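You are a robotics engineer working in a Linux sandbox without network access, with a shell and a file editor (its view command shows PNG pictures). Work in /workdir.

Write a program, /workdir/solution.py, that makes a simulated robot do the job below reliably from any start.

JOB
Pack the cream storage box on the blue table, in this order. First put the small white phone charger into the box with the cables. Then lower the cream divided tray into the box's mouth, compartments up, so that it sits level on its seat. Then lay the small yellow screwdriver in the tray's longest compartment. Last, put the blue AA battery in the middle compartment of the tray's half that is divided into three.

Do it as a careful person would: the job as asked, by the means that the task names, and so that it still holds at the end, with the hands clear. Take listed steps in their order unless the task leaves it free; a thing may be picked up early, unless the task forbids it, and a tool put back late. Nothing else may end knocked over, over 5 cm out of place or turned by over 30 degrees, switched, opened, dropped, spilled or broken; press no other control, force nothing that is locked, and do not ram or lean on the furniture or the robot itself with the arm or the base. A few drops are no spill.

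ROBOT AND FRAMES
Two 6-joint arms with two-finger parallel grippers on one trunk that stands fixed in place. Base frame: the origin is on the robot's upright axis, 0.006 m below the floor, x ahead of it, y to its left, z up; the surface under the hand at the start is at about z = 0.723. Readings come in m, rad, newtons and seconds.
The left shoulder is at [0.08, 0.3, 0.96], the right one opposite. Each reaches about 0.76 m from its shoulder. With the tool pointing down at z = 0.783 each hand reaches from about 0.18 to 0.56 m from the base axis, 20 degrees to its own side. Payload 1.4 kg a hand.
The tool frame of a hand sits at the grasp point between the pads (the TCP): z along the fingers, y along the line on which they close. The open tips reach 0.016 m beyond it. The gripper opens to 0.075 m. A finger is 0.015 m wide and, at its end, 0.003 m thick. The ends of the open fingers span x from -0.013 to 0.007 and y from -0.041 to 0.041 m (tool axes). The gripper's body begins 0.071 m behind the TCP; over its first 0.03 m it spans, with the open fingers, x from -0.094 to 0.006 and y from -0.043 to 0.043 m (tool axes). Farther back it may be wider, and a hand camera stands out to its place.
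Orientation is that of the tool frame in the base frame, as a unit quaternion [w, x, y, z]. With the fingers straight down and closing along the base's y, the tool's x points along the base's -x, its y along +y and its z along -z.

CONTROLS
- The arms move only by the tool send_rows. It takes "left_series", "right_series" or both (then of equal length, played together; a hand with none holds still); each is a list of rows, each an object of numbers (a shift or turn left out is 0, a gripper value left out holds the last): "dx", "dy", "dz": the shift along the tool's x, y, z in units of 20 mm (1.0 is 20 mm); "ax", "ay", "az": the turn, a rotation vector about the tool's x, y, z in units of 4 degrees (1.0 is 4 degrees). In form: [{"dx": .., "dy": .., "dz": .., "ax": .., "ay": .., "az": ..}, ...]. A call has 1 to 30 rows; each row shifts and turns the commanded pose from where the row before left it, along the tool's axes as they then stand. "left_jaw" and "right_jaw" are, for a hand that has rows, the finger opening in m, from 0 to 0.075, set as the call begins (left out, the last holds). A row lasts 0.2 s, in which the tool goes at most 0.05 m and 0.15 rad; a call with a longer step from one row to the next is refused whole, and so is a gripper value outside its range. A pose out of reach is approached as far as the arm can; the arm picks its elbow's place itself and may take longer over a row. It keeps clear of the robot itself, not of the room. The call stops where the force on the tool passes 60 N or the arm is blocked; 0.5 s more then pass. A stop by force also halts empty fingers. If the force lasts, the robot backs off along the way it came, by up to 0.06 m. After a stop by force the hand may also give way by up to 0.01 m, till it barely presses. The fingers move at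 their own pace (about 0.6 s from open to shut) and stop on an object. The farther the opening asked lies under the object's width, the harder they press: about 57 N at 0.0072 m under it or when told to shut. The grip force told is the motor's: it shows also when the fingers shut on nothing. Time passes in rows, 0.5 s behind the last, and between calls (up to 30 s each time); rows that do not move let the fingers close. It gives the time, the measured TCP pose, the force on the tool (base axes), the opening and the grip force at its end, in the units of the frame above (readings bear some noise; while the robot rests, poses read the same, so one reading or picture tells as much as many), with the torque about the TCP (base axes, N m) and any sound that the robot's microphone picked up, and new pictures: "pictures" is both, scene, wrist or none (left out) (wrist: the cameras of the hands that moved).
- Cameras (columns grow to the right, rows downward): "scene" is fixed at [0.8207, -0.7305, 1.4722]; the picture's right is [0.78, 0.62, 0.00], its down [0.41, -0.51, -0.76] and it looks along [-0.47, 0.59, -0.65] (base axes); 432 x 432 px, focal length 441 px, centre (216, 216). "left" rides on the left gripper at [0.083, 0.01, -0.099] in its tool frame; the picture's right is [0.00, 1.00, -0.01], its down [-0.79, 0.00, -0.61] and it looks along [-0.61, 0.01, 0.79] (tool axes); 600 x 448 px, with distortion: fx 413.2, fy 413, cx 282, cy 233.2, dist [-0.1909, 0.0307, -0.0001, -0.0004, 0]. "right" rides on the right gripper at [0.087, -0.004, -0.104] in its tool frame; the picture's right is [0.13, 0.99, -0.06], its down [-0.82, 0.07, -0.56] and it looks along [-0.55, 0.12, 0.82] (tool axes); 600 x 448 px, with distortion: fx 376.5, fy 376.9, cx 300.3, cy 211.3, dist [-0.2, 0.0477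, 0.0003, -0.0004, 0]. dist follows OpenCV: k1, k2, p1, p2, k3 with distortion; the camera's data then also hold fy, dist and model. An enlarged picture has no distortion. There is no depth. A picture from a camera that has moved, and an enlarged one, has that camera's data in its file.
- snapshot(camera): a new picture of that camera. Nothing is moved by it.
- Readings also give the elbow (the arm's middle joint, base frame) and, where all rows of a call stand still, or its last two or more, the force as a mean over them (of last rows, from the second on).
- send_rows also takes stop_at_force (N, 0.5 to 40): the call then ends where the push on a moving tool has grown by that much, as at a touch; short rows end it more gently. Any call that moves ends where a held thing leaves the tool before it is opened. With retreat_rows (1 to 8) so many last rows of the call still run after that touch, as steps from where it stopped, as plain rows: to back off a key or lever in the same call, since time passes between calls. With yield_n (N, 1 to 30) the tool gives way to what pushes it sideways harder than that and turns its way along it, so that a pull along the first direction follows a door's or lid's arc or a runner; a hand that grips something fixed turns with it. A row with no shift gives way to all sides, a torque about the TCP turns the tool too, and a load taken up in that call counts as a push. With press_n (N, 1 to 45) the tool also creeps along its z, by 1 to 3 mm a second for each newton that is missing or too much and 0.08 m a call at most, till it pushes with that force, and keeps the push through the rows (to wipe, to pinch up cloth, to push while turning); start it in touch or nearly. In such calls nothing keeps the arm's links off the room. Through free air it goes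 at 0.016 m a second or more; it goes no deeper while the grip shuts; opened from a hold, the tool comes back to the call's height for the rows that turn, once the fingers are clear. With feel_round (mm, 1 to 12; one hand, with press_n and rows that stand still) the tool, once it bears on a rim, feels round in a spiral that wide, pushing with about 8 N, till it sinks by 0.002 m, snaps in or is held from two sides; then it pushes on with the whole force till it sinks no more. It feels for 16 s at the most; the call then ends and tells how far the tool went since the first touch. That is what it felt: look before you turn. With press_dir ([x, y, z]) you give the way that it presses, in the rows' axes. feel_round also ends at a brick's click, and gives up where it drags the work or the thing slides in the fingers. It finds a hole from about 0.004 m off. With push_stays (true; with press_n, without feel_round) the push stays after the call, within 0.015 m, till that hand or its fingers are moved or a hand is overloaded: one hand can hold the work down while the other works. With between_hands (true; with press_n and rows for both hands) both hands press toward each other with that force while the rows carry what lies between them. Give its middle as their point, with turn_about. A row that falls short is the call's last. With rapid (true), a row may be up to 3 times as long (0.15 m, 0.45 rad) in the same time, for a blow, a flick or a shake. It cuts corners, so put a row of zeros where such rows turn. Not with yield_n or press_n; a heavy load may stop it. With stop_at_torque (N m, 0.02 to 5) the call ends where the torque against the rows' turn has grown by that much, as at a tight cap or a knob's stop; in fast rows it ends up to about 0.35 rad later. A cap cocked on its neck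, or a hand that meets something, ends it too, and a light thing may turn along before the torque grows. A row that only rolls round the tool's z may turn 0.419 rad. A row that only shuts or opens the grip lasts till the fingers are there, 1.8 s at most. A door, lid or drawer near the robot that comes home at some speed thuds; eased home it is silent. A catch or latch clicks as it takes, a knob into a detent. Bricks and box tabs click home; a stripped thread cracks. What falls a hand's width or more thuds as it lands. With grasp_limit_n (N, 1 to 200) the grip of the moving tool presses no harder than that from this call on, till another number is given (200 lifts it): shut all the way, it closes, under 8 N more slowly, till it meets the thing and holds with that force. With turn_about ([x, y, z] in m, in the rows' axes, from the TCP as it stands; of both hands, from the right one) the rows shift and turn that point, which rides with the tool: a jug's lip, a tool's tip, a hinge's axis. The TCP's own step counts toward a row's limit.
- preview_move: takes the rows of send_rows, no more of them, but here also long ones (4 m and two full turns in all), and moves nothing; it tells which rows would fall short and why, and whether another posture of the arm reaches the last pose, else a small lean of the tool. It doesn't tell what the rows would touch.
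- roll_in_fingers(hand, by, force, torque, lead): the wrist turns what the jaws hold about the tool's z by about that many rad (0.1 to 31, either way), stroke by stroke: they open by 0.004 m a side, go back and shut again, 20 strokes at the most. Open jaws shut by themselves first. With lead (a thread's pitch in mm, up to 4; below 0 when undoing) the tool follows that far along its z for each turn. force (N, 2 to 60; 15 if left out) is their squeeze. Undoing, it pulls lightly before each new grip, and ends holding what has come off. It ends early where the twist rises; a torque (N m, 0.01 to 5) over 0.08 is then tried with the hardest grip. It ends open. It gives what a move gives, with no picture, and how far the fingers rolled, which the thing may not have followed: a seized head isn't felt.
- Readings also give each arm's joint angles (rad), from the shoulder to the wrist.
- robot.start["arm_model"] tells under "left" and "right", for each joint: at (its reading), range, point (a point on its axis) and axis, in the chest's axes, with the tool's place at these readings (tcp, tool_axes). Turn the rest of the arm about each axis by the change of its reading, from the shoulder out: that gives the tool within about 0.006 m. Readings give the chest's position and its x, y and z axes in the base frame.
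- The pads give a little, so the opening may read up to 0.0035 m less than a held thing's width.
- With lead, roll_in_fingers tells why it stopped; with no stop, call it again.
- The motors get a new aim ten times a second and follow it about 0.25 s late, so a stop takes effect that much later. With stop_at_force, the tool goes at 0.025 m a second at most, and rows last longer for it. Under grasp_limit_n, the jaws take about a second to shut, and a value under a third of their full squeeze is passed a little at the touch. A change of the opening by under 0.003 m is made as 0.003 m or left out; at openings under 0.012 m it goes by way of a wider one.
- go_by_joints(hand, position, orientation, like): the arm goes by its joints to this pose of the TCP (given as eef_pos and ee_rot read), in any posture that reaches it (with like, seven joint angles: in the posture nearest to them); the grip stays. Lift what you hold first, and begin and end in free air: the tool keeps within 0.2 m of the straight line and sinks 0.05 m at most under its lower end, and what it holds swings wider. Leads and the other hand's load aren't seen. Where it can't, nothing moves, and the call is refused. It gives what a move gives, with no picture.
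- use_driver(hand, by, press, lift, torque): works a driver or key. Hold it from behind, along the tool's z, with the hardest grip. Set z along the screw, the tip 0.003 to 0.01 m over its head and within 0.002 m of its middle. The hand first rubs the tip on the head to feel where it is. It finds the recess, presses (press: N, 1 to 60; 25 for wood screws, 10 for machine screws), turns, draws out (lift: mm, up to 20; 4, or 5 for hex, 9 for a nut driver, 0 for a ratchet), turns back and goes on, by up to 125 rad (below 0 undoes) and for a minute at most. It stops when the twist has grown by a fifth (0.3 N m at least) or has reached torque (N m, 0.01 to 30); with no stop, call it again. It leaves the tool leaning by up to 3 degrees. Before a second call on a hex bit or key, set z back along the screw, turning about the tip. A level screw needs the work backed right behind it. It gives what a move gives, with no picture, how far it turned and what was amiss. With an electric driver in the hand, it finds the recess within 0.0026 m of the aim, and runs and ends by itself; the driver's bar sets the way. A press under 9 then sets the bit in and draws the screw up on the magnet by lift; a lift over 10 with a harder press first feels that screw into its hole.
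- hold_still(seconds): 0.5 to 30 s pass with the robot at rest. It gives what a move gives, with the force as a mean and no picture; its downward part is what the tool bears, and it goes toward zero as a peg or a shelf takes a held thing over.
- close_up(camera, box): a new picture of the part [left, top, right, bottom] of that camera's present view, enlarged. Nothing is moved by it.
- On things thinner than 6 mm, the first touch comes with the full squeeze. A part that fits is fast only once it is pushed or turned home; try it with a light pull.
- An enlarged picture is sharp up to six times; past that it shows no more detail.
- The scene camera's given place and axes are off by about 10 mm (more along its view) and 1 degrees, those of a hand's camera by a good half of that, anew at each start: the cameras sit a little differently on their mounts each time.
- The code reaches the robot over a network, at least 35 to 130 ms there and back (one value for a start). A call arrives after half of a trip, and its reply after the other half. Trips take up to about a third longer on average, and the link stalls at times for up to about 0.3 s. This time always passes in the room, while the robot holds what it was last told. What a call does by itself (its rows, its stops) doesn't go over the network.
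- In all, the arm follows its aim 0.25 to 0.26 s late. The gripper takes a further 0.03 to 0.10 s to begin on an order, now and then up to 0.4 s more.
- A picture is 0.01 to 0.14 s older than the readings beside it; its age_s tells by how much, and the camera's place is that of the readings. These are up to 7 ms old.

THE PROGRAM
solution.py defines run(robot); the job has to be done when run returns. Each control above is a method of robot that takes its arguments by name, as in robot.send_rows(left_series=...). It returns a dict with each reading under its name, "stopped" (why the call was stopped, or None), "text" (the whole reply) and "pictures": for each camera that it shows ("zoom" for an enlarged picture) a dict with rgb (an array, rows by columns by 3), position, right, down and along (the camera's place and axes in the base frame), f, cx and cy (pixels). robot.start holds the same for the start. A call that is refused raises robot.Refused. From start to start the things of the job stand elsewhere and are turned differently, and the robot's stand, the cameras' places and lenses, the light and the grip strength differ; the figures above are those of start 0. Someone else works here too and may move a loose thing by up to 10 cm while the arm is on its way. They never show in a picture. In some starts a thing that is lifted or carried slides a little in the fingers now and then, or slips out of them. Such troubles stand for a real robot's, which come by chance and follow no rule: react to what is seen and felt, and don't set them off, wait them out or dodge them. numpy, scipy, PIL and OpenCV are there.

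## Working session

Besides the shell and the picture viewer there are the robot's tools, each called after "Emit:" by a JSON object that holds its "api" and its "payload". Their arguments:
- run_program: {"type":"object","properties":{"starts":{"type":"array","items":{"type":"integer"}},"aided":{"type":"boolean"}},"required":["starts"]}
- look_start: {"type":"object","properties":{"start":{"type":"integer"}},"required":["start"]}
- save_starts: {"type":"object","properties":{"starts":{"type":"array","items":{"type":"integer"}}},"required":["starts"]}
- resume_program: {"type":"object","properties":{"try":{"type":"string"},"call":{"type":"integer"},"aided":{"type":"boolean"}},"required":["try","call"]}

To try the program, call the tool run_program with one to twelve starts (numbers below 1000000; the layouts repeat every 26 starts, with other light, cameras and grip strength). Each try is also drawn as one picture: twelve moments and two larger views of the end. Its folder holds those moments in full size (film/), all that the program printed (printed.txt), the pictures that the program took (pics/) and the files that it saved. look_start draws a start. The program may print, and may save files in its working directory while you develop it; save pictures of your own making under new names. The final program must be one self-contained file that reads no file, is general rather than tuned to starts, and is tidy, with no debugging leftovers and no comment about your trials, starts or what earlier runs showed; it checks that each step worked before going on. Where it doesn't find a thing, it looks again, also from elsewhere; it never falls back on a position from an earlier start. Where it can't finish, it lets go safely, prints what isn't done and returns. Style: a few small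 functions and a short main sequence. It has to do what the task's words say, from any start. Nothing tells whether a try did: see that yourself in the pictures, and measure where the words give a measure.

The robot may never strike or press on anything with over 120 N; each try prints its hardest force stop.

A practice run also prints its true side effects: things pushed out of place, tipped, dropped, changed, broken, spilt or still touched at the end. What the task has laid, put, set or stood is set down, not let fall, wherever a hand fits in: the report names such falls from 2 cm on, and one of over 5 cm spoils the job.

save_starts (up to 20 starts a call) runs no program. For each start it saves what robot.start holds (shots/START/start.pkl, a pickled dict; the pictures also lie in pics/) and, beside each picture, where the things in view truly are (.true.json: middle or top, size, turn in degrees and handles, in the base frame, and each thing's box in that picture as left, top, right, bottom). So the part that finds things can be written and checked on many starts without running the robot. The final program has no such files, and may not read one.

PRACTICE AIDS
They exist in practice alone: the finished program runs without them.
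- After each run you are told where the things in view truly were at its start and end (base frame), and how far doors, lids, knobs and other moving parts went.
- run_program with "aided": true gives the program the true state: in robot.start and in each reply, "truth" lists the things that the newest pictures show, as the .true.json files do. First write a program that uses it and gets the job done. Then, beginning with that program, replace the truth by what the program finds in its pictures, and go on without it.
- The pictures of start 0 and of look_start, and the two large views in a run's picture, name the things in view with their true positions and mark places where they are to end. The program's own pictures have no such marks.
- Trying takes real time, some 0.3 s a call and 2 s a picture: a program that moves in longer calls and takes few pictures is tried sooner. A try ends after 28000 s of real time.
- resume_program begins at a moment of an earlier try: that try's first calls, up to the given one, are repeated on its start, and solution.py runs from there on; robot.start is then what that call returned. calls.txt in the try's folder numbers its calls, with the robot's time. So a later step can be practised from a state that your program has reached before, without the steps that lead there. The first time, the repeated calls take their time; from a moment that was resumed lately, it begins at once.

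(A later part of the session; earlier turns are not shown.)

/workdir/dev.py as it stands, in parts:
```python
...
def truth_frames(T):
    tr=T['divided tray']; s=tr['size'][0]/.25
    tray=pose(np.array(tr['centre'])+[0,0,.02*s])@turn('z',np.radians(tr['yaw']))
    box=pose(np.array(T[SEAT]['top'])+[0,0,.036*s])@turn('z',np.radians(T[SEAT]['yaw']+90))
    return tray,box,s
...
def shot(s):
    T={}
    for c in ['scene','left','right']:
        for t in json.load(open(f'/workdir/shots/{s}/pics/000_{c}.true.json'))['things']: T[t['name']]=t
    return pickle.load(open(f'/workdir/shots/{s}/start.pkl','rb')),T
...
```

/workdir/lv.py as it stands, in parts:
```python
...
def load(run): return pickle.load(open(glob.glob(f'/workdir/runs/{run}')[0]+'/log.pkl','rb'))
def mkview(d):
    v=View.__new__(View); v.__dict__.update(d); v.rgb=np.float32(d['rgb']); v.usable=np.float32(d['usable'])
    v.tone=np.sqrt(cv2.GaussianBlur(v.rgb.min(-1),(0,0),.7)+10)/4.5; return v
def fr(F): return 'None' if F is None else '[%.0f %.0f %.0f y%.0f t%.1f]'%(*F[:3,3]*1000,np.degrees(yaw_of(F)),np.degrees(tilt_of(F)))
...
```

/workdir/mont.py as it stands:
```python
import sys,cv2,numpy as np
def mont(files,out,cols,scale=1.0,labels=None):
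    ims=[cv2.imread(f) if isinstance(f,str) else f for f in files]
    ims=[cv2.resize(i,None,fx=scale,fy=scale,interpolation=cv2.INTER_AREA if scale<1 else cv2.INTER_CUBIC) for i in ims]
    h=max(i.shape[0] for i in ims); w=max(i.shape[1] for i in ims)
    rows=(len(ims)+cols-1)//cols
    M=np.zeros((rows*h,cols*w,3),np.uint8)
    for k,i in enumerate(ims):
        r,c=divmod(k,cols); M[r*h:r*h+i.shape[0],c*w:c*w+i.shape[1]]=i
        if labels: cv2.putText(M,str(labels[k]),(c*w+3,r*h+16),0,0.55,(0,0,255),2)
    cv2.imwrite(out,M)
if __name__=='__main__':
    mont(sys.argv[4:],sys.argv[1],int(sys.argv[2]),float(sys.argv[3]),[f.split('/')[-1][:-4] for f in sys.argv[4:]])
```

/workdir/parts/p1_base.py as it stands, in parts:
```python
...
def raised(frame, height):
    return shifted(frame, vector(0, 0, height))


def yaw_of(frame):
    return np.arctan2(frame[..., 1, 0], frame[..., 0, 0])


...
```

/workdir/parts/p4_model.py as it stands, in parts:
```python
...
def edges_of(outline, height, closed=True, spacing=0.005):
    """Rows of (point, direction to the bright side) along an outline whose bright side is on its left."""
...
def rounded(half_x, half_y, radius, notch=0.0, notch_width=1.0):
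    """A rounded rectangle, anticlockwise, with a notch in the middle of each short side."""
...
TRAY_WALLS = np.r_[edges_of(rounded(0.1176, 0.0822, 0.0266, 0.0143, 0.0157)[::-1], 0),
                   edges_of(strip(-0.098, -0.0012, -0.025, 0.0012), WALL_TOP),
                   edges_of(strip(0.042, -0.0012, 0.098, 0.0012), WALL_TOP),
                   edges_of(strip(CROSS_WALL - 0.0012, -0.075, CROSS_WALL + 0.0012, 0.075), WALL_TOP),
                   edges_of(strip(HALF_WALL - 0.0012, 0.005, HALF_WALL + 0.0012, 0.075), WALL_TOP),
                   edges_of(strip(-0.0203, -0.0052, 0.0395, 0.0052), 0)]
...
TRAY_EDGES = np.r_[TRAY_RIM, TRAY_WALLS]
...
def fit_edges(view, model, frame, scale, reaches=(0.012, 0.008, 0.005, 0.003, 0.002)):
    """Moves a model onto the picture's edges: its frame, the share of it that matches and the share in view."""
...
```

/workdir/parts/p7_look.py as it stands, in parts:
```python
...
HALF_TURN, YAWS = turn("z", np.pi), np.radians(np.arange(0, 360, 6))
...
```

```bash
cd /workdir && cat parts/p3_view.py parts/p4_model.py parts/p4b_things.py; cat sm.py ed.py lv.py
```

```text
# ---------------------------------------------------------------- cameras

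class View:
    """A picture with its camera; frame takes camera coordinates to the base frame."""

    def __init__(self, picture):
        axes = np.column_stack([picture["right"], picture["down"], picture["along"]])
        self.frame = pose(picture["position"], Rotation.from_matrix(axes).as_matrix())
        self.rgb = np.asarray(picture["rgb"], np.float32)
        self.focal = np.array([picture["f"], picture.get("fy", picture["f"])])
        self.centre = np.array([picture["cx"], picture["cy"]]) - 0.5
        self.k1, self.k2 = picture.get("dist", (0, 0))[:2]
        self.usable = np.ones(self.rgb.shape[:2], np.float32)
        self.tone = np.sqrt(cv2.GaussianBlur(self.rgb.min(-1), (0, 0), 0.7) + 10) / 4.5

    @property
    def eye(self):
        return self.frame[:3, 3]

    def project(self, points):
        local = apply(inv(self.frame), points)
        flat = local[..., :2] / np.maximum(local[..., 2:], 1e-3)
        r2 = np.minimum((flat ** 2).sum(-1, keepdims=True), 2.0)
        return flat * (1 + self.k1 * r2 + self.k2 * r2 ** 2) * self.focal + self.centre

    def rays(self, pixels):
        flat = bent = (np.asarray(pixels, float) - self.centre) / self.focal
        for _ in range(12):
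            r2 = (flat ** 2).sum(-1, keepdims=True)
            flat = bent / (1 + self.k1 * r2 + self.k2 * r2 ** 2)
        return np.concatenate([flat, np.ones_like(flat[..., :1])], -1) @ self.frame[:3, :3].T

    def on_level(self, pixels, height):
        rays = self.rays(pixels)
        return self.eye + rays * (height - self.eye[2]) / rays[..., 2:]

    def hide(self, frame, balls):
        """Marks as unusable what lies behind the hull of these balls (rows of x, y, z and radius in a frame)."""
        points = apply(frame, np.concatenate([balls[:, :3] + balls[:, 3:] * way for way in np.r_[np.eye(3), -np.eye(3)]]))
        ahead = points[apply(inv(self.frame), points)[:, 2] > 0.02]
        if len(ahead) > 2:
            hull = cv2.convexHull(np.int32(self.project(ahead)))
            cv2.polylines(cv2.fillConvexPoly(self.usable, hull, 0), [hull], True, 0, 9)


def sample(image, pixels):
    pixels = np.clip(pixels, -1e4, 1e4).astype(np.float32)
    return cv2.remap(image, pixels if pixels.ndim == 3 else pixels[None], None, cv2.INTER_LINEAR)


def level_grid(frame, half_x, half_y, step):
    """Points of a frame's xy plane; columns run along x, rows along y."""
    x, y = np.meshgrid(np.arange(-half_x, half_x, step), np.arange(-half_y, half_y, step))
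    return apply(frame, np.dstack([x, y, np.zeros_like(x)]))



def mount_error(view, tool, opening, brightest):
    """How far, in tool axes, a hand's camera is from its stated place, judged by where it sees the dark fingertips."""
    tips, found = np.array([[0.005, side * (opening / 2 + 0.0018), 0.0155] for side in (-1, 1)]), []
    for tip, root in zip(view.project(apply(tool, tips)), view.project(apply(tool, tips * [0, 1.1, -1.5]))):
        near = cv2.circle(np.zeros(brightest.shape, np.uint8), np.int32(tip), 45, 1, -1) > 0
        dark = ndimage.binary_opening(brightest < np.percentile(brightest[near], [2, 60]).mean(), np.ones((3, 3)))
        labels = ndimage.label(dark)[0]
        label = labels[dark][norm(np.argwhere(dark)[:, ::-1] - root, axis=1).argmin()]
        pixels = np.r_[np.argwhere((labels == label) & near)[:, ::-1], [root]]
        reach = pixels @ (tip - root) / norm(tip - root)
        found.append(pixels[reach > reach.max() - 5].mean(0))
    fit = least_squares(lambda error: (view.project(apply(tool, tips - error)) - found).ravel(), np.zeros(3))
    return fit.x, norm(fit.fun)

# ---------------------------------------------------------------- box and tray, found by their edges

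def edges_of(outline, height, closed=True, spacing=0.005):
    """Rows of (point, direction to the bright side) along an outline whose bright side is on its left."""
    line = np.array(list(outline) + list(outline[:closed]), float)
    run = np.r_[0, np.cumsum(norm(np.diff(line, axis=0), axis=1))]
    marks = np.arange(spacing / 2, run[-1], spacing)
    here, ahead = (np.c_[np.interp(m, run, line[:, 0]), np.interp(m, run, line[:, 1])] for m in (marks, marks + 1e-5))
    left = (ahead - here)[:, ::-1] * [-1, 1] / 1e-5
    return np.c_[here, np.full(len(here), height), left, np.zeros(len(here))]


def rounded(half_x, half_y, radius, notch=0.0, notch_width=1.0):
    """A rounded rectangle, anticlockwise, with a notch in the middle of each short side."""
    arc, dip = np.linspace(0, np.pi / 2, 9), np.linspace(0, 0.03, 11)
    quarter = np.r_[np.c_[half_x - notch * np.exp(-(dip / notch_width) ** 2), dip],
                    np.c_[half_x - radius + radius * np.cos(arc), half_y - radius + radius * np.sin(arc)]]
    half = np.r_[quarter, (quarter * [-1, 1])[:0:-1]]
    return np.r_[half, -half]


def strip(x0, y0, x1, y1):
    return [(x0, y0), (x1, y0), (x1, y1), (x0, y1)]


# Proportions at scale 1. The frame of the box or tray is in the middle of its rim, x along the long side.
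TABLE_HEIGHT, BOX_HEIGHT, TRAY_HEIGHT, FLANGE = 0.75, 0.16, 0.04, 0.004
CROSS_WALL, HALF_WALL, WALL_TOP, TRAY_FLOOR, CABLES = -0.0403, 0.057, -0.004, -0.037, -0.08
SMALLEST, LARGEST = 0.9, 1.1
BOX_RIM = edges_of(rounded(0.132, 0.096, 0.032), 0)
TRAY_RIM = edges_of(rounded(0.125, 0.090, 0.0306, 0.0142, 0.0122), 0)
TRAY_WALLS = np.r_[edges_of(rounded(0.1176, 0.0822, 0.0266, 0.0143, 0.0157)[::-1], 0),
                   edges_of(strip(-0.098, -0.0012, -0.025, 0.0012), WALL_TOP),
                   edges_of(strip(0.042, -0.0012, 0.098, 0.0012), WALL_TOP),
                   edges_of(strip(CROSS_WALL - 0.0012, -0.075, CROSS_WALL + 0.0012, 0.075), WALL_TOP),
                   edges_of(strip(HALF_WALL - 0.0012, 0.005, HALF_WALL + 0.0012, 0.075), WALL_TOP),
                   edges_of(strip(-0.0203, -0.0052, 0.0395, 0.0052), 0)]
BOX_EDGES = np.r_[BOX_RIM, edges_of(rounded(0.121, 0.085, 0.024)[::-1], 0)]
TRAY_EDGES = np.r_[TRAY_RIM, TRAY_WALLS]
SEATED_EDGES = np.r_[BOX_RIM - [0, 0, FLANGE, 0, 0, 0], TRAY_WALLS]


def find_edges(view, model, frame, scale, reach):
    """For each model point: the picture's nearest clear edge, its normal, its clarity, and whether it is in view."""
    points = apply(frame, model[:, :3] * scale)
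    inward = model[:, 3:6] @ frame[:3, :3].T
    pixels = view.project(points)
    along = view.project(points + 1e-3 * np.cross(inward, frame[:3, 2])) - pixels
    normals = along[:, ::-1] * [1, -1] / (norm(along, axis=1, keepdims=True) + 1e-9)
    span = np.maximum(reach * view.focal[0] / norm(points - view.eye, axis=1), 1.5)[:, None]
    steps = np.arange(-np.ceil(span.max()) - 2, np.ceil(span.max()) + 2.1, 0.5)
    lines = pixels[:, None] + normals[:, None] * steps[:, None]
    usable = ndimage.minimum_filter1d(sample(view.usable, lines), 5) > 0.99
    slope = ndimage.gaussian_filter1d(sample(view.tone, lines), 1.2, order=1) * 2 * usable
    peaks = (slope >= ndimage.maximum_filter1d(slope, 5)) & (np.abs(steps) <= span)
    merit = np.tanh(slope / 0.05) * peaks * (1 - 0.5 * (steps / span) ** 2)
    rows, best = np.arange(len(model)), merit.argmax(1).clip(1, len(steps) - 2)
    low, mid, high = (slope[rows, best + k] for k in (-1, 0, 1))
    offset = steps[best] + np.clip(0.25 * (high - low) / np.maximum(2 * mid - low - high, 1e-6), -0.5, 0.5)
    clarity = np.clip((mid - 0.008) / 0.025, 0, 1) * (merit[rows, best] > 0)
    return pixels + normals * offset[:, None], normals, clarity, usable[:, len(steps) // 2]


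def fit_edges(view, model, frame, scale, reaches=(0.012, 0.008, 0.005, 0.003, 0.002)):
    """Moves a model onto the picture's edges: its frame, the share of it that matches and the share in view."""
    stiffness = np.array([20, 20, 20, 8, 8, 2])
    for reach in reaches:
        found, normals, clarity, _ = find_edges(view, model, frame, scale, reach)
        width = max(0.3 * reach * view.focal[0] / norm(frame[:3, 3] - view.eye), 0.6)

        def misses(step):
            return ((view.project(apply(frame @ twist(step), model[:, :3] * scale)) - found) * normals).sum(1)

        step, start = np.zeros(6), misses(np.zeros(6))
        slopes = np.column_stack([(misses(1e-4 * unit) - start) / 1e-4 for unit in np.eye(6)])
        for spread in (3, 2, 1.5, 1, 1, 1):
            weighted = slopes.T * clarity / (1 + ((start + slopes @ step) / (width * spread)) ** 2) ** 2
            step = np.linalg.solve(weighted @ slopes + np.diag((stiffness * width) ** 2), -weighted @ start)
        frame = frame @ twist(step)
    _, _, clarity, seen = find_edges(view, model, frame, scale, 0.001)
    return frame, clarity[seen].sum() / max(seen.sum(), 1), seen.mean()


def search_edges(view, model, plane, extent, scale, yaws):
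    """Guesses (score, frame, scale) for where in a plane, round its origin, the model matches the picture's edges."""
    step, border = 0.003 * scale, 56
    pixels = view.project(level_grid(plane, extent + border * step, extent + border * step, step))
    tone, usable = sample(view.tone, pixels), cv2.erode(sample(view.usable, pixels), np.ones((3, 3)))
    slope = cv2.Sobel(tone, -1, 1, 0) + 1j * cv2.Sobel(tone, -1, 0, 1)
    strength = np.tanh(np.abs(slope) / 0.6) ** 2
    maps = [cv2.dilate(strength * np.cos(np.angle(slope) - way).clip(0) ** 6, np.ones((3, 3))) * usable
            + 0.35 * (1 - usable) for way in np.float32(np.arange(16) * np.pi / 8)]
    size, guesses = len(tone) - 2 * border, []
    for yaw in yaws:
        cells = np.rint(apply(turn("z", yaw), model[::3, :3] * scale)[:, :2] / step).astype(int) + border
        ways = np.rint((np.arctan2(model[::3, 4], model[::3, 3]) + yaw) * 8 / np.pi).astype(int) % 16
        score = sum(maps[way][y:y + size, x:x + size] for (x, y), way in zip(cells, ways))
        _, best, _, cell = cv2.minMaxLoc(cv2.blur(score, (3, 3)))
        guesses.append((best, plane @ pose(np.r_[np.array(cell) * step - extent, 0]) @ turn("z", yaw), scale))
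    return sorted(guesses, key=lambda guess: -guess[0])[:4]


# ---------------------------------------------------------------- small things, found by colour and shape

def disk(width):
    return cv2.getStructuringElement(cv2.MORPH_ELLIPSE, (width, width))


def warmth(rgb):
    """From about -0.6 for the blue table through 0 for grey to 0.7 for yellow."""
    return (rgb[..., :2].mean(-1) - rgb[..., 2]) / (rgb.max(-1) + 10)


def is_blue(rgb):
    return (warmth(rgb) < -0.15) & (rgb[..., 2] > 30)


def is_white(rgb, ground, strict):
    return (warmth(rgb) > (-0.25, -0.08, -0.1)[strict]) & (warmth(rgb) < 0.3) & (rgb[..., 0] > (50, 75, 75)[strict])


def is_yellow(rgb, ground, strict):
    least = np.maximum(warmth(ground) + (0.13, 0.25, 0)[strict], (0.08, 0.2, 0.42)[strict])
    return (warmth(rgb) > least) & (rgb[..., 1] > 0.5 * rgb[..., 0] + 15)


def is_deep_blue(rgb, ground, strict):
    def violet(colour):
        return (colour[..., 2] - colour[..., 1]) / (np.ptp(colour, axis=-1) + 5)

    dark_blue = is_blue(rgb) & (warmth(rgb) < -0.22) & (rgb[..., 1] < (2, 2, 0.68)[strict] * ground[..., 1])
    on_blue = dark_blue & (violet(rgb) > violet(ground) + (0.055, 0.09, 0.1)[strict])
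    return np.where(is_blue(ground), on_blue, warmth(rgb) < warmth(ground) - (0.2, 0.35, 0.5)[strict])


class Thing:
    """A body with its long axis along x, and thin metal parts (the tail) at its +x end."""

    def __init__(self, name, colour, size, squareness, tail):
        self.name, self.colour, self.tail = name, colour, np.array(tail, float)
        self.length, self.width, self.height = size
        angles = np.arange(16) * np.pi / 8
        ring = np.c_[np.cos(angles), np.sin(angles)]
        ring = np.sign(ring) * np.abs(ring) ** (1 / squareness) * size[1:] / 2
        self.body = np.array([(end * self.length / 2, y, z) for end in (-1, 1) for y, z in ring])
        spine = np.linspace(-0.5, 0.5, 6) * (self.length - 0.7 * self.height)
        self.balls = np.r_[vector(spine, 0, 0, self.height / 2), vector(*self.tail.T, 0.002)]
        self.middle = (self.tail[:, 0].max() - self.length / 2) / 2
        self.points = np.r_[self.body[::2], self.tail]  #D


CHARGER = Thing("charger", is_white, (0.032, 0.026, 0.022), 2.2,
                [(x, y, 0) for x in np.linspace(0.021, 0.032, 4) for y in (-0.0095, 0.0095)])
SCREWDRIVER = Thing("screwdriver", is_yellow, (0.046, 0.0115, 0.0115), 1,
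                    [(x, 0, 0) for x in np.linspace(0.03, 0.071, 8)])
BATTERY = Thing("battery", is_deep_blue, (0.039, 0.014, 0.014), 1,
                [(x, y, 0.003) for x in (0.024, 0.028) for y in (-0.003, 0.003)])
WAYS = np.c_[np.cos(np.arange(24) * np.pi / 12), np.sin(np.arange(24) * np.pi / 12)]


def match_outline(view, thing, outline, level, metal_at, likely_yaw):
    """The misfit of the thing's shape to a blob's outline, and the frame in which it is least."""
    def seen_on_level(points):
        return (view.eye + (points - view.eye) * (level - view.eye[2]) / (points[..., 2:] - view.eye[2]))[..., :2]

    yaw, size = (grid.ravel() for grid in np.meshgrid(np.radians(np.arange(0, 360, 2)), np.arange(0.7, 1.3, 0.04)))
    frames = pose(np.r_[outline.mean(0), level]) @ turn("z", yaw)
    resize = pose(rotation=size[:, None, None] * np.eye(3))
    bounds = (outline @ WAYS.T).max(0) + 0.0005
    excess = bounds - (seen_on_level(apply(frames @ resize, thing.body)) @ WAYS.T).max(1)
    shift = excess @ WAYS / 12
    excess -= shift @ WAYS.T
    frames = shifted(frames, vector(*shift.T, 0))
    tail = seen_on_level(apply(frames @ resize, thing.tail))
    shows = (tail @ WAYS.T - bounds).max(-1) > 0.001
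    metal = (metal_at(tail) * shows).sum(1) / (shows.sum(1) + 1)
    misfit = excess.std(1) / 0.001 + np.abs(excess.mean(1)) / 0.002 + ((size - 1) / 0.2) ** 2 + 2 * (1 - metal)
    best = np.argmin(misfit + 0.6 * (np.cos(yaw - likely_yaw) < 0))
    return misfit[best], frames[best]


def blobs_of(thing, top, ground):
    """Hull and filled share of each blob of the thing's colour and rough size in a top view with 1 mm pixels."""
    for strict in (0, 1, 2):
        mask = cv2.morphologyEx(np.uint8(thing.colour(top, ground, strict)), cv2.MORPH_OPEN, disk(3))
        mask = cv2.morphologyEx(mask, cv2.MORPH_CLOSE, disk(1 if thing is CHARGER else (11, 11, 25)[strict]))
        mask = cv2.morphologyEx(mask, cv2.MORPH_OPEN, disk(2 * int(thing.width * 250) + 1))
        for contour in cv2.findContours(mask, cv2.RETR_LIST, cv2.CHAIN_APPROX_NONE)[0]:
            hull = cv2.convexHull(contour)
            if 0.3 < cv2.contourArea(hull) * 1e-6 / (thing.length * thing.width) < 4:
                yield hull[:, 0], cv2.contourArea(contour) / cv2.contourArea(hull)


def find_thing(view, thing, centre, extent, likely_yaw, on_table):
    """Candidates (misfit, frame) for a thing that lies on a level floor within extent of centre, best first."""
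    level = centre[2] + thing.height / 2
    grid = level_grid(pose([centre[0], centre[1], level]), extent, extent, 0.001)
    pixels = view.project(grid)
    top, usable = sample(cv2.GaussianBlur(view.rgb, (0, 0), 0.7), pixels), sample(view.usable, pixels) > 0.99
    bare = usable & (is_blue(top) == on_table)
    if not bare.any():
        return []
    top[~usable] = usual = np.median(top[bare], axis=0)
    ground = np.float32(cv2.medianBlur(np.uint8(np.where(bare[..., None], top, usual)), 51))
    metal = cv2.dilate(np.clip(((top - ground)[..., 0] * (1 if on_table else -1) - 10) / 40, 0, 1), disk(3))
    plain, vivid = np.where(usable, bare, 0.5), thing.colour(top, ground, 2)
    found = []
    for hull, filled in blobs_of(thing, top, ground):
        misfit, frame = match_outline(view, thing, grid[hull[:, 1], hull[:, 0], :2], level,
                                      lambda places: sample(metal, (places - grid[0, 0, :2]) * 1000), likely_yaw)
        inside = cv2.fillConvexPoly(np.zeros(usable.shape, np.uint8), hull, 1)
        around = cv2.dilate(inside, np.ones((17, 17))) > cv2.dilate(inside, np.ones((5, 5)))
        flaws = shortfall(np.array([vivid[inside > 0].mean(), filled, plain[around].mean()]), [0.25, 0.85, 0.85])
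        found.append((misfit + flaws @ [20, 8, 8], frame))
    return sorted(found, key=lambda candidate: candidate[0])
"""sm.py RUNGLOB: compact summary of runs"""
from lv import *
def T_(n):
    t=n[6]
    if t is None: return {}
    return {x['name']:x for x in (t['things'] if isinstance(t,dict) else t)}
for r in [r for a in sys.argv[1:] for r in sorted(glob.glob('runs/'+a),key=lambda r:(r[:8],int(r.split('start')[1])))]:
    N=load(r[5:]); o=[]; T={}
    for i,n in enumerate(N):
        k=n[0]
        if k=='look': T.update(T_(n))
        if k=='survey':
            o.append('s%.3f/%.3f'%(n[3],n[4])+('/true%.3f'%(T['divided tray']['size'][0]/.25) if 'divided tray' in T else ''))
        if k=='grasp': o.append(f'{i}G{n[1][0]}'+(tl(n[2]) if n[1]=='tray' else 't%.0f'%(180-np.degrees(tilt_of(n[2]))) if n[2] is not None else '')+'c%.0f'%n[3])
        if k=='touch': o.append('z%.0f'%(n[1]*1000))
        if k=='probe': o.append('probe%s%.0f'%('' if n[2] else '!',n[3]*1000))
        if k=='thing' and n[2] and n[2][0][0]<5.5: o.append('%s%.1f'%(n[1][0],n[2][0][0]))
        if k=='sight' and o and (n[3]<.8 or n[4]<.35): o.append(f'<{i}{n[1]} q{n[3]:.2f}/{n[4]:.2f}>')
        if k=='lined': o.append('L%.0f:%.0f/%.0f'%(n[2][2,3]*1000,n[3]*1000,np.degrees(tilt_of(n[2]))))
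        if k=='seated': o.append('SEAT%.0f..%.0f'%(n[2]*1000,n[3]*1000))
        if k=='setback': o.append(f'**{i} {n[1]}**')
    lag=max(((norm((n[3]-n[4])[:3,3]),i) for i,n in enumerate(N) if n[0]=='move'))
    c=T.get('phone charger'); st=T.get(SEAT)
    print(r[5:],' '.join(o),'| maxlag %.0f@%d'%(lag[0]*1000,lag[1]),'| charger top-seat %.0f tilt %s'%((c['foot_top_z'][1]-st['top'][2])*1000,c.get('tilt')) if c and st else '')
def edit(p,*pairs):
    p='/workdir/parts/'+p; s=open(p).read()
    for a,b in pairs:
        assert s.count(a)==1,(p,a,s.count(a))
        s=s.replace(a,b)
    open(p,'w').write(s)
def between(p,a,b,new):
    p='/workdir/parts/'+p; s=open(p).read(); i=s.index(a); j=s.index(b,i) if b else len(s)
    open(p,'w').write(s[:i]+new+s[j:])
"""lv.py RUN [a:b] [m] -> list notes (m: with moves);  lv.py RUN pics i j k.. [scale=..] -> montage v/a.png of looks (note indices or a:b)"""
from dev import *
def load(run): return pickle.load(open(glob.glob(f'/workdir/runs/{run}')[0]+'/log.pkl','rb'))
def mkview(d):
    v=View.__new__(View); v.__dict__.update(d); v.rgb=np.float32(d['rgb']); v.usable=np.float32(d['usable'])
    v.tone=np.sqrt(cv2.GaussianBlur(v.rgb.min(-1),(0,0),.7)+10)/4.5; return v
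def fr(F): return 'None' if F is None else '[%.0f %.0f %.0f y%.0f t%.1f]'%(*F[:3,3]*1000,np.degrees(yaw_of(F)),np.degrees(tilt_of(F)))
def tl(F): return 'None' if F is None else '[%.0f %.0f %.0f h%.0f t%.0f]'%(*F[:3,3]*1000,np.degrees(np.arctan2(-F[0,1],F[1,1])),180-np.degrees(tilt_of(F)))
TH={t.name:t for t in (CHARGER,SCREWDRIVER,BATTERY)}
def text(n):
    k=n[0]
    if k=='move': return f"{n[1][0]} {n[2]}r {tl(n[3])} lag {((n[3]-n[4])[:3,3]*1000).round(1)} {np.degrees(apart(n[3],n[4])[1]):.1f} o{n[5]*1000:.1f} t{n[6]:.0f} {n[8] or ''} {' '.join(n[9])[:150]}"
    if k=='look': return f"LOOK {n[1][0]} {tl(n[3])}"
    if k=='sight': return f"  {n[1]} {fr(n[2])} q{n[3]:.2f} seen{n[4]:.2f} s{n[5]:.3f}"
    if k=='thing': return f"  {n[1]} "+' '.join(f'{m:.1f}{fr(F)}' for m,F in n[2][:1])
    return k+' '+' '.join(tl(x) if getattr(x,'shape',0)==(4,4) and x[2,2]<0 else fr(x) if getattr(x,'shape',0)==(4,4) else f'{x:.4g}' if isinstance(x,float) else str(np.round(x,3)) if isinstance(x,np.ndarray) else str(x) for x in n[1:])
def picture(N,i):
    v=mkview(N[i][2]); items=[]
    for n in N[i+1:]:
        if n[0] in('look','move'): break
        if n[0]=='sight': items.append((apply(n[2],(BOX_EDGES if n[1]=='box' else TRAY_EDGES)[:,:3]*n[5]),(0,0,255) if n[1]=='box' else (0,160,0)))
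        if n[0]=='thing' and n[2] and n[2][0][0]<6: items.append((apply(n[2][0][1],TH[n[1]].points),(255,0,255)))
    im=draw(v,items); c=cv2.findContours(np.uint8(v.usable<.5),cv2.RETR_LIST,cv2.CHAIN_APPROX_NONE)[0]; cv2.drawContours(im,c,-1,(0,200,255),1)
    return im
if __name__=='__main__':
    N=load(sys.argv[1]); A=sys.argv[2:]
    if A and A[0]=='pics':
        I=[i for a in A[1:] for i in (range(*map(int,a.split(':'))) if ':' in a else [int(a)]) if i<len(N) and N[i][0]=='look']
        cols=2 if len(I)<3 else 3 if len(I)<7 else 4 if len(I)<13 else 5
        mont([picture(N,i) for i in I],'v/a.png',cols,min(1,2.6/cols),[str(i) for i in I])
    else:
        a,b=next((map(int,x.split(':')) for x in A if ':' in x),(0,len(N))); out=''
        for i,n in list(enumerate(N))[a:b]:
            if n[0] in('move','place') and 'm' not in A: continue
            t=text(n); out+=t if t.startswith('  ') else f'\n{i} {t}'
        print(out)
```

```bash
cd /workdir && ls runs; python sm.py '011_start12'; cat dev.py; cat parts/x_rec.py
```

```text
003_start0
004_start0
004_start1
004_start10
004_start4
005_start20
006_start0
007_start0
007_start1
007_start4
008_start1
008_start2
008_start4
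008_start7
009_start2
009_start3
009_start5
009_start7
010_start10
010_start11
010_start12
010_start6
010_start8
010_start9
011_start12
011_start13
011_start14
011_start15
011_start16
011_start17
011_start12 s1.043/1.052/true1.040 b3.1 c1.0 46Gct38c5 c2.5 c1.5 z787 <76box q0.97/0.26> probe2 probe-29 c0.4 121Gt[-42 -28 -17 h90 t45]c6 <138tray q0.96/0.18> L85:13/1 L62:7/2 L58:6/0 L61:2/0 L45:5/0 L38:8/2 L38:5/2 L38:7/2 SEAT0..43 202Gt[-42 -35 -17 h90 t45]c7 <221tray q0.69/0.26> L74:9/3 L69:6/1 L60:2/0 L46:1/0 L24:2/0 SEAT-0..2 s4.8 s4.0 s1.2 303Gst30c5 s1.2 z788 s1.1 **322 the right arm was stopped: stopped in row 3 (right hand): the held thing left the tool; the commanded pose is now the measured one** s0.7 329Gsc150 **330 the screwdriver is out of reach** s0.7 335Gsc150 **336 the screwdriver is out of reach** s0.8 341Gsc150 **342 the screwdriver is out of reach** s0.7 347Gsc150 **348 the screwdriver is out of reach** s0.8 353Gsc150 **354 the screwdriver is out of reach** s0.8 359Gsc150 **360 the screwdriver is out of reach** | maxlag 34@188 | charger top-seat -14 tilt 38
import glob,pickle,json,time,sys
for _f in sorted(glob.glob('/workdir/parts/p*.py')): exec(compile(open(_f).read(),_f,'exec'))
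from mont import mont
def note(*a): pass
np.set_printoptions(precision=4,suppress=True,linewidth=170)
SEAT="tray seat in the storage box's mouth"
def truth_frames(T):
    tr=T['divided tray']; s=tr['size'][0]/.25
    tray=pose(np.array(tr['centre'])+[0,0,.02*s])@turn('z',np.radians(tr['yaw']))
    box=pose(np.array(T[SEAT]['top'])+[0,0,.036*s])@turn('z',np.radians(T[SEAT]['yaw']+90))
    return tray,box,s
def draw(view,items,im=None,k=1):
    if im is None: im=cv2.resize(view.rgb.astype(np.uint8)[...,::-1].copy(),None,fx=k,fy=k,interpolation=cv2.INTER_CUBIC)
    for pts,col in items:
        for p in view.project(pts):
            if np.abs(p).max()<5000: cv2.circle(im,(int(round((p[0]+.5)*k-.5)),int(round((p[1]+.5)*k-.5))),1,col,-1)
    return im
def shot(s):
    T={}
    for c in ['scene','left','right']:
        for t in json.load(open(f'/workdir/shots/{s}/pics/000_{c}.true.json'))['things']: T[t['name']]=t
    return pickle.load(open(f'/workdir/shots/{s}/start.pkl','rb')),T
def multi(v,M,F,s,r=.02,n=3):
    c=[fit_edges(v,M,shifted(F,[x,y,0]),s,(.016,.012,.008,.005,.003,.002,.002)) for x in np.linspace(-r,r,n) for y in np.linspace(-r,r,n)]
    return max(c,key=lambda a:a[1]*a[2]**.3)


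import pickle, time, traceback
NOTES = []
def note(kind, *items):
    if kind == "move":
        r = items[-1]; n = items[0]
        extra = [l for l in r["text"].split("\n") if not l.startswith(("left", "right", "time_s", "chest"))]
        items = items[:-1] + (r["time_s"], r[n + "_force"], r["stopped"], extra)
    if kind == "look":
        v = items[1]
        items = (items[0], dict(frame=v.frame, rgb=np.uint8(v.rgb), focal=v.focal, centre=v.centre, k1=v.k1, k2=v.k2, usable=np.uint8(v.usable))) + items[2:]
    NOTES.append((kind,) + items)
_run = run
def run(robot):
    t = time.process_time()
    try:
        _run(robot)
    except Exception:
        print(traceback.format_exc()[-700:])
    finally:
        print("cpu", round(time.process_time() - t), "looks", sum(n[0] == "look" for n in NOTES))
        pickle.dump(NOTES, open("log.pkl", "wb"))
```

```bash
cd /workdir && python lv.py 011_start12 300:330 m; python lv.py 011_start12 pics 304:329
```

```text
  screwdriver 1.2[700 -369 793 y62 t0.0]
301 place screwdriver [-0.001 -0.002  0.     3.16  -0.008 -0.079] 0.1123
302 place screwdriver [-0.003 -0.     0.    -3.096  0.067 -0.182] 0.637
303 grasp screwdriver [695 -369 812 h-118 t30] 4.744
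304 r 30r [659 -348 977 h-101 t30] lag [-2.  -0.1  5.1] 0.9 o75.0 t332  
305 r 10r [695 -371 881 h-118 t31] lag [ 0.4 -1.7  8.4] 0.9 o75.0 t335  
306 r 1r [695 -371 881 h-118 t31] lag [ 0.4 -1.7  8.4] 0.9 o75.0 t336  
307 LOOK r [695 -371 881 h-118 t31]  screwdriver 1.2[709 -368 793 y62 t0.0]
309 r 1r [704 -370 879 h-118 t31] lag [-0.5 -2.3  6.7] 0.8 o75.0 t337  
310 r 5r [704 -369 842 h-118 t30] lag [-0.3 -3.4  8.6] 0.8 o38.1 t338  
311 r 1r [705 -368 839 h-118 t31] lag [ 0.8 -3.7 11.1] 1.2 o38.1 t339  
312 r 1r [704 -367 829 h-118 t30] lag [ 0.6 -3.1  7.4] 0.9 o38.1 t340  
313 r 1r [705 -367 827 h-118 t30] lag [ 1.5 -2.5 11.7] 0.8 o38.1 t341  
314 r 1r [704 -367 820 h-118 t30] lag [ 1.6 -1.9 10.6] 0.5 o38.1 t342  
315 r 1r [704 -368 814 h-118 t30] lag [ 1.5 -2.  10. ] 0.6 o38.1 t343  
316 r 1r [705 -368 813 h-118 t31] lag [ 2.7 -2.  15.1] 1.1 o38.1 t343  
317 touch 0.7876 0.7874
318 r 1r [705 -368 812 h-118 t31] lag [ 2.8 -2.2 14.9] 1.0 o38.1 t344  
319 LOOK r [705 -368 812 h-118 t31]  screwdriver 1.1[709 -366 793 y62 t0.0]
321 r 4r [710 -369 816 h-119 t33] lag [0. 0. 0.] 0.0 o0.0 t345 stopped in row 3 (right hand): the held thing left the tool; the commanded pose is now the measured one stopped in row 3 (right hand): the held thing left the tool; the commanded pose is now the measured one
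322 setback the right arm was stopped: stopped in row 3 (right hand): the held thing left the tool; the commanded pose is now the measured one
323 r 4r [711 -370 818 h-119 t33] lag [ 1.5 -0.8  1.3] 0.3 o20.0 t347  
324 r 5r [709 -370 863 h-119 t32] lag [ -2.6   0.1 -14.8] 1.3 o20.0 t348  
325 r 5r [639 -384 972 h-126 t36] lag [ 2.3 -0.4 -9.9] 0.6 o74.6 t350  
326 r 1r [639 -384 972 h-126 t36] lag [ 2.3 -0.5 -9.7] 0.6 o74.6 t351  
327 LOOK r [639 -384 972 h-126 t36]  screwdriver 0.7[834 -460 793 y166 t0.0]
329 grasp screwdriver None 150
```

View /workdir/v/a.png

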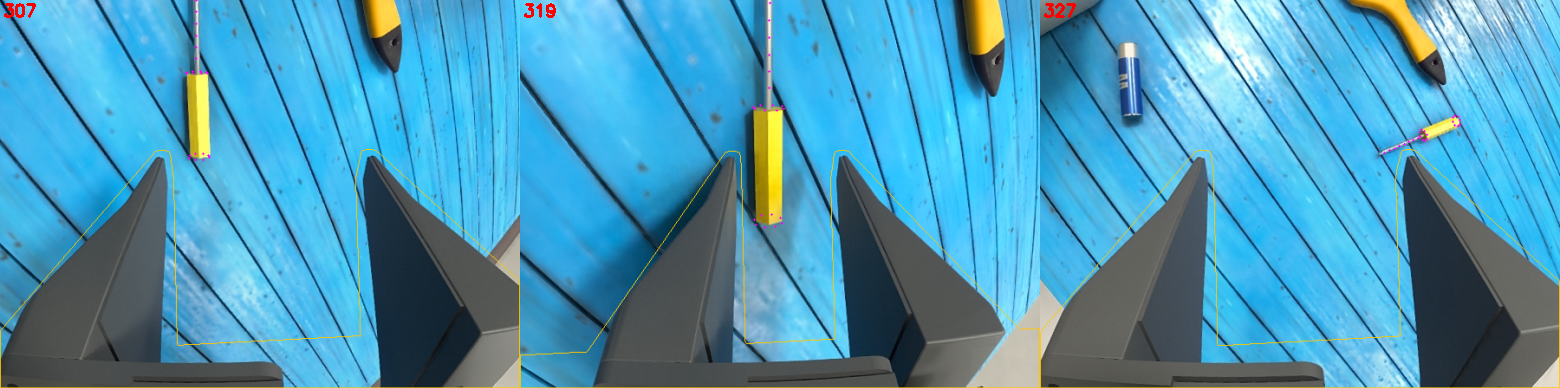

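```bash
cd /workdir && cat > t14.py <<'EOF'
from lv import *
# truth of small things in each layout
for s in range(26):
    st,T=shot(s)
    o=f'{s:2d} '
    for k in T:
        if any(w in k for w in ('charger','screwdriver','battery')):
            t=T[k]; c=t.get('centre',t.get('top')); o+=f"{k[:12]:12s} {c[0]:.3f} {c[1]:.3f} {c[2]:.3f} y{t['yaw']:.0f} r{np.hypot(c[0]-.06,c[1]+.3):.3f} | "
    print(o)
EOF
python t14.py
```

```text
 0 phone charge 0.343 -0.419 0.733 y-150 r0.307 | small screwd 0.493 -0.391 0.728 y117 r0.442 | aa battery   0.422 -0.507 0.729 y-40 r0.417 | 
 1 phone charge 0.361 -0.278 0.724 y-51 r0.302 | small screwd 0.482 -0.371 0.719 y-148 r0.428 | aa battery   0.617 -0.318 0.720 y-86 r0.557 | 
 2 phone charge 0.466 -0.246 0.788 y-121 r0.410 | small screwd 0.619 -0.388 0.783 y-174 r0.566 | aa battery   0.551 -0.219 0.784 y-5 r0.498 | 
 3 phone charge 0.344 -0.296 0.717 y112 r0.284 | small screwd 0.544 -0.393 0.713 y123 r0.493 | aa battery   0.489 -0.296 0.714 y-97 r0.429 | 
 4 phone charge 0.359 -0.193 0.702 y68 r0.318 | small screwd 0.504 -0.380 0.697 y-35 r0.451 | aa battery   0.492 -0.277 0.698 y127 r0.433 | 
 5 phone charge 0.532 -0.370 0.802 y-160 r0.477 | small screwd 0.604 -0.346 0.796 y101 r0.546 | aa battery   0.525 -0.229 0.798 y-24 r0.470 | 
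 6 phone charge 0.411 -0.270 0.729 y-172 r0.352 | small screwd 0.438 -0.423 0.724 y24 r0.398 | aa battery   0.338 -0.317 0.725 y-57 r0.279 | 
 7 phone charge 0.477 -0.112 0.797 y-50 r0.457 | small screwd 0.551 -0.313 0.791 y144 r0.491 | aa battery   0.625 -0.297 0.793 y-89 r0.565 | 
 8 phone charge 0.354 -0.364 0.801 y154 r0.301 | small screwd 0.449 -0.387 0.795 y-50 r0.399 | aa battery   0.545 -0.221 0.797 y-5 r0.491 | 
 9 phone charge 0.320 -0.350 0.725 y119 r0.265 | small screwd 0.445 -0.306 0.720 y-133 r0.385 | aa battery   0.289 -0.263 0.721 y-133 r0.232 | 
10 phone charge 0.386 -0.326 0.786 y-18 r0.327 | small screwd 0.480 -0.452 0.781 y74 r0.447 | aa battery   0.370 -0.222 0.783 y132 r0.320 | 
11 phone charge 0.610 -0.284 0.732 y144 r0.550 | small screwd 0.634 -0.385 0.727 y168 r0.580 | aa battery   0.545 -0.343 0.728 y134 r0.487 | 
12 phone charge 0.515 -0.277 0.798 y61 r0.456 | small screwd 0.718 -0.341 0.793 y63 r0.659 | aa battery   0.615 -0.265 0.795 y-120 r0.556 | 
13 phone charge 0.414 -0.308 0.731 y-178 r0.354 | small screwd 0.595 -0.276 0.726 y-22 r0.536 | aa battery   0.483 -0.341 0.727 y60 r0.425 | 
14 phone charge 0.387 -0.201 0.718 y63 r0.342 | small screwd 0.465 -0.335 0.713 y86 r0.407 | aa battery   0.461 -0.252 0.714 y167 r0.404 | 
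15 phone charge 0.354 -0.270 0.738 y-168 r0.296 | small screwd 0.417 -0.363 0.734 y-1 r0.363 | aa battery   0.511 -0.410 0.735 y-7 r0.464 | 
16 phone charge 0.309 -0.316 0.714 y-52 r0.250 | small screwd 0.447 -0.318 0.710 y-65 r0.387 | aa battery   0.313 -0.379 0.711 y117 r0.265 | 
17 phone charge 0.314 -0.407 0.739 y-42 r0.276 | small screwd 0.465 -0.379 0.734 y-174 r0.413 | aa battery   0.327 -0.316 0.736 y173 r0.267 | 
18 phone charge 0.415 -0.243 0.812 y20 r0.360 | small screwd 0.491 -0.306 0.807 y-62 r0.431 | aa battery   0.478 -0.386 0.808 y-67 r0.427 | 
19 phone charge 0.446 -0.323 0.792 y72 r0.387 | small screwd 0.577 -0.302 0.787 y157 r0.517 | aa battery   0.488 -0.232 0.788 y174 r0.433 | 
20 phone charge 0.463 -0.257 0.729 y23 r0.405 | small screwd 0.558 -0.239 0.723 y175 r0.502 | aa battery   0.503 -0.348 0.725 y-97 r0.446 | 
21 phone charge 0.338 -0.106 0.730 y71 r0.339 | small screwd 0.521 -0.226 0.725 y46 r0.467 | aa battery   0.415 -0.273 0.726 y148 r0.356 | 
22 phone charge 0.280 -0.439 0.743 y72 r0.260 | small screwd 0.465 -0.378 0.738 y139 r0.412 | aa battery   0.373 -0.421 0.740 y-116 r0.336 | 
23 phone charge 0.287 -0.465 0.806 y-110 r0.281 | small screwd 0.491 -0.490 0.800 y141 r0.471 | aa battery   0.321 -0.375 0.802 y-129 r0.272 | 
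24 phone charge 0.363 -0.340 0.720 y-13 r0.306 | small screwd 0.569 -0.308 0.715 y-67 r0.509 | aa battery   0.447 -0.322 0.716 y-65 r0.388 | 
25 phone charge 0.355 -0.371 0.820 y174 r0.303 | small screwd 0.555 -0.480 0.814 y93 r0.527 | aa battery   0.401 -0.421 0.816 y-109 r0.362 | 
```

```bash
cd /workdir; python lv.py 011_start12 150:196 m; cat > t15.py <<'EOF'
from lv import *
for r in sorted(glob.glob('runs/'+sys.argv[1])):
    N=load(r[5:]); T={}
    print(r)
    for i,n in enumerate(N):
        if n[0]=='look' and n[6] is not None:
            t=n[6]; T.update({x['name']:x for x in (t['things'] if isinstance(t,dict) else t)})
        if n[0]=='lined' and n[1]<0.05:
            tray,box,s=truth_frames(T)
            rel=inv(box)@tray
            if abs(yaw_of(rel))>1.5: rel=HALF_TURN@rel
            print('  ',i,'seen',fr(n[2]),'true',fr(rel),T['divided tray'].get('tilt'))
EOF
python t15.py '01[01]_start1*'
```

```text
150 LOOK r [440 -205 1190 h101 t40]  tray [560 -74 1043 y-95 t0.5] q0.88 seen0.59 s1.043
152 lined 0.1 [-2 -9 85 y-2 t0.5] 0.01342
153 l 2r [549 -38 1020 h-2 t44] lag [ -1.7   0.9 -12.4] 2.1 o1.3 t185  
154 r 1r [440 -205 1190 h101 t40] lag [-1.2 -0.9 -0.7] 0.5 o75.0 t186  
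155 LOOK r [440 -205 1190 h101 t40]  tray [566 -80 1020 y-94 t1.9] q0.87 seen0.59 s1.043
157 lined 0.075 [3 -3 62 y-1 t1.9] 0.006887
158 l 2r [550 -38 1015 h-1 t46] lag [ -3.8  -1.4 -15.4] 2.5 o1.3 t187  
159 r 1r [440 -205 1190 h101 t40] lag [-1.2 -0.9 -0.7] 0.5 o75.0 t188  
160 LOOK r [440 -205 1190 h101 t40]  tray [572 -81 1016 y-93 t0.2] q0.90 seen0.59 s1.043
162 lined 0.06 [4 3 58 y-0 t0.2] 0.005608
163 l 1r [546 -36 1019 h-1 t46] lag [ -3.9  -3.2 -13.4] 2.5 o1.3 t190  
164 r 1r [440 -205 1190 h101 t40] lag [-1.2 -0.9 -0.7] 0.5 o75.0 t191  
165 LOOK r [440 -205 1190 h101 t40]  tray [570 -78 1020 y-93 t0.1] q0.88 seen0.60 s1.043
167 lined 0.06 [1 1 61 y0 t0.1] 0.001992
168 l 2r [545 -33 1003 h-1 t46] lag [ -4.1  -2.1 -14. ] 2.3 o1.3 t192  
169 r 1r [440 -205 1190 h101 t40] lag [-1.2 -0.9 -0.7] 0.5 o75.0 t193  
170 LOOK r [440 -205 1190 h101 t40]  tray [572 -75 1004 y-93 t0.3] q0.89 seen0.61 s1.043
172 lined 0.046 [-2 3 45 y0 t0.3] 0.004581
173 l 3r [547 -35 994 h-1 t48] lag [ 1.2 -2.  -3. ] 0.3 o1.3 t195  
174 r 1r [440 -205 1190 h101 t40] lag [-1.2 -0.9 -0.7] 0.5 o75.0 t196  
175 LOOK r [440 -205 1190 h101 t40]  tray [574 -76 997 y-92 t2.1] q0.90 seen0.61 s1.043
177 lined 0.025 [-1 5 38 y1 t2.1] 0.008089
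178 l 2r [544 -33 993 h-1 t47] lag [ 3.7 -0.5  8.2] 1.5 o1.3 t198  
179 r 1r [440 -205 1190 h101 t40] lag [-1.2 -0.9 -0.7] 0.5 o75.0 t198  
180 LOOK r [440 -205 1190 h101 t40]  tray [572 -75 996 y-93 t1.8] q0.89 seen0.61 s1.043
182 lined 0.025 [-2 3 38 y0 t1.8] 0.005431
183 l 2r [544 -35 991 h-1 t47] lag [ 6.9 -0.8 18.5] 3.4 o1.3 t200  
184 r 1r [440 -205 1190 h101 t40] lag [-1.2 -0.9 -0.7] 0.5 o75.0 t201  
185 LOOK r [440 -205 1190 h101 t40]  tray [573 -76 996 y-92 t2.0] q0.90 seen0.61 s1.043
187 lined 0.025 [-2 4 38 y0 t2.0] 0.006599
188 l 3r [544 -36 984 h-1 t47] lag [11.  -0.5 32.6] 5.2 o1.3 t203  
189 l 1r [544 -37 984 h-1 t47] lag [12.2 -0.9 23.7] 5.3 o1.3 t204  
190 l 4r [535 -36 973 h-2 t44] lag [ 3.2  0.2 12.6] 2.0 o20.2 t205  
191 l 6r [536 -34 1039 h-2 t44] lag [1.4 1.8 5.9] 0.3 o20.2 t207  
192 l 20r [272 421 1082 h20 t16] lag [2.4 1.3 1.9] 0.5 o74.8 t212  
193 r 1r [440 -205 1190 h101 t40] lag [-1.2 -0.9 -0.7] 0.5 o75.0 t212  
194 LOOK r [440 -205 1190 h101 t40]  tray [570 -75 980 y-92 t12.3] q0.82 seen0.94 s1.043
runs/010_start10
   178 seen [1 1 46 y0 t0.9] true [5 1 48 y-0 t0.0] 1
   183 seen [1 -1 20 y-0 t1.2] true [4 -1 24 y-0 t0.0] 1
runs/010_start11
   141 seen [2 -3 50 y-0 t0.2] true [1 -1 53 y-1 t0.0] 0
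   146 seen [0 -0 25 y-0 t0.4] true [-2 2 27 y-1 t0.0] 1
runs/010_start12
runs/011_start12
   172 seen [-2 3 45 y0 t0.3] true [-4 5 45 y1 t0.0] 1
   177 seen [-1 5 38 y1 t2.1] true [-3 8 38 y1 t0.0] 3
   182 seen [-2 3 38 y0 t1.8] true [-4 5 38 y1 t0.0] 2
   187 seen [-2 4 38 y0 t2.0] true [-4 6 37 y1 t0.0] 3
   252 seen [-1 0 46 y0 t0.0] true [-4 2 46 y-0 t0.0] 1
   257 seen [-1 1 24 y0 t0.4] true [-3 3 25 y-0 t0.0] 0
runs/011_start13
   158 seen [0 2 47 y0 t0.4] true [2 0 50 y-0 t0.0] 0
   163 seen [-1 -1 34 y0 t1.0] true [0 -3 37 y-0 t0.0] 1
runs/011_start14
   169 seen [2 1 43 y0 t3.9] true [3 0 45 y0 t0.0] 4
   174 seen [-0 -2 58 y-0 t1.9] true [2 -3 60 y0 t0.0] 2
   179 seen [-0 -1 23 y-0 t0.2] true [2 -2 25 y0 t0.0] 0
runs/011_start15
   163 seen [-1 0 50 y-0 t0.7] true [-3 2 50 y0 t0.0] 1
   168 seen [-1 1 24 y0 t0.4] true [-3 2 24 y0 t0.0] 1
runs/011_start16
   160 seen [-0 1 48 y-0 t0.1] true [-0 -1 50 y-0 t0.0] 0
   165 seen [1 -1 30 y-0 t0.5] true [2 -3 32 y-0 t0.0] 0
runs/011_start17
   159 seen [0 1 51 y-0 t1.0] true [2 -1 53 y-0 t0.0] 1
   164 seen [-1 -0 32 y0 t0.2] true [2 -2 34 y-0 t0.0] 1
```

```bash
cd /workdir && cat > t15.py <<'EOF'
from lv import *
for r in sorted(glob.glob('runs/'+sys.argv[1])):
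    N=load(r[5:]); T={}; o=[]
    for i,n in enumerate(N):
        if n[0]=='look':
            eye=n[2]['frame'][:3,3]
            if n[6] is not None:
                t=n[6]; T.update({x['name']:x for x in (t['things'] if isinstance(t,dict) else t)})
        if n[0]=='lined' and n[1]<0.05 or n[0]=='seated':
            tray,box,s=truth_frames(T)
            seen=n[2] if n[0]=='lined' else n[1]
            seat=raised(box,.004*s)
            if abs(yaw_of(inv(seat)@tray))>1.5: seat=seat@HALF_TURN
            o.append(((tray-seat@seen)[:3,3]*1000).round(1)); d=box[:3,3]-eye
    if o: print(r[5:],np.mean(o[:-1],0).round(1),o[-1],(d/norm(d)).round(2), round(norm(d),2))
EOF
python t15.py '0[01][019]_start*'
```

```text
009_start2 [ 1.8  3.4 -3.1] [-0.3  0.7  0.9] [ 0.38  0.55 -0.74] 0.43
009_start3 [ 0.3  1.8 -1.4] [ 0.1  1.  -0.8] [ 0.35  0.52 -0.78] 0.43
009_start5 [0.1 1.5 0. ] [ 1.2  1.8 -1.4] [ 0.35  0.56 -0.75] 0.43
009_start7 [ 1.1  1.9 -2. ] [ 0.3  0.7 -0.3] [ 0.41  0.58 -0.7 ] 0.43
010_start10 [ 1.2  3.  -1.6] [0.  1.1 0.7] [ 0.35  0.63 -0.69] 0.42
010_start11 [ 2.   1.8 -2. ] [ 0.   0.4 -1.1] [ 0.38  0.56 -0.73] 0.43
010_start6 [ 0.8  2.1 -1.3] [0.2 1.1 0. ] [ 0.36  0.53 -0.77] 0.41
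010_start8 [ 0.8  2.1 -2.2] [-0.7 -0.7  0.9] [ 0.31  0.57 -0.76] 0.43
010_start9 [ 1.3  1.4 -2. ] [0.8 0.4 0.2] [ 0.38  0.51 -0.77] 0.43
011_start12 [ 2.3  2.3 -3.5] [ 0.2  0.7 -0.6] [ 0.37  0.54 -0.75] 0.44
011_start13 [ 1.6  1.3 -0.7] [0.4 0.1 0.2] [ 0.41  0.52 -0.75] 0.42
011_start14 [ 1.2  1.7 -1.8] [ 0.7  1.  -0.7] [ 0.36  0.49 -0.79] 0.43
011_start15 [ 1.5  2.4 -3.6] [0.6 0.2 0. ] [ 0.35  0.54 -0.76] 0.43
011_start16 [ 2.   0.9 -1.3] [ 1.4 -0.2  0.2] [ 0.37  0.52 -0.77] 0.42
011_start17 [ 1.7  2.4 -2.5] [-0.2 -0.6  2.4] [ 0.35  0.55 -0.76] 0.44
```

```bash
cd /workdir && nproc && cat > t16.py <<'EOF'
from lv import *
from multiprocessing import Pool
R2=edges_of(rounded(0.126, 0.091, 0.0316, 0.0142, 0.0122), -0.002)
M={'E':TRAY_EDGES,'W':TRAY_WALLS,'R2':np.r_[R2,TRAY_WALLS]}
def one(r):
    N=load(r[5:]); T={}; o={k:[] for k in M}
    for i,n in enumerate(N):
        if n[0]=='look':
            v=n[2]
            if n[6] is not None:
                t=n[6]; T.update({x['name']:x for x in (t['things'] if isinstance(t,dict) else t)})
        if n[0]=='sight': F,sc=n[2],n[5]
        if n[0]=='lined' and n[1]<0.07:
            tray,box,s=truth_frames(T)
            seat=raised(box,.004*s)
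            if abs(yaw_of(inv(seat)@tray))>1.5: seat=seat@HALF_TURN
            myseat=F@inv(n[2]); V=mkview(v)
            for k in M:
                G,q,se=fit_edges(V,M[k],F,sc)
                o[k].append(np.r_[(tray-seat@inv(myseat)@G)[:3,3]*1000,q,se])
    return r,o
with Pool(4) as p: res=p.map(one,sorted(glob.glob('runs/0[01][019]_start*')))
for k in M:
    A=np.vstack([o[k] for r,o in res if o[k]]); print(k,A.mean(0).round(2),A.std(0).round(2),np.abs(A).max(0).round(1),A.min(0)[3:].round(2))
EOF
OMP_NUM_THREADS=1 python t16.py
```

```text
2
E [ 1.19  2.01 -2.02  0.91  0.64] [0.64 0.85 1.17 0.04 0.1 ] [2.5 4.7 4.4 1.  0.8] [0.77 0.34]
W [ 0.25  0.82 -0.42  0.91  0.64] [0.62 1.1  1.12 0.05 0.1 ] [1.8 4.7 3.4 1.  0.8] [0.75 0.31]
R2 [-0.43  0.17  0.48  0.92  0.64] [0.68 0.76 1.04 0.04 0.1 ] [1.8 3.  3.1 1.  0.8] [0.81 0.35]
```

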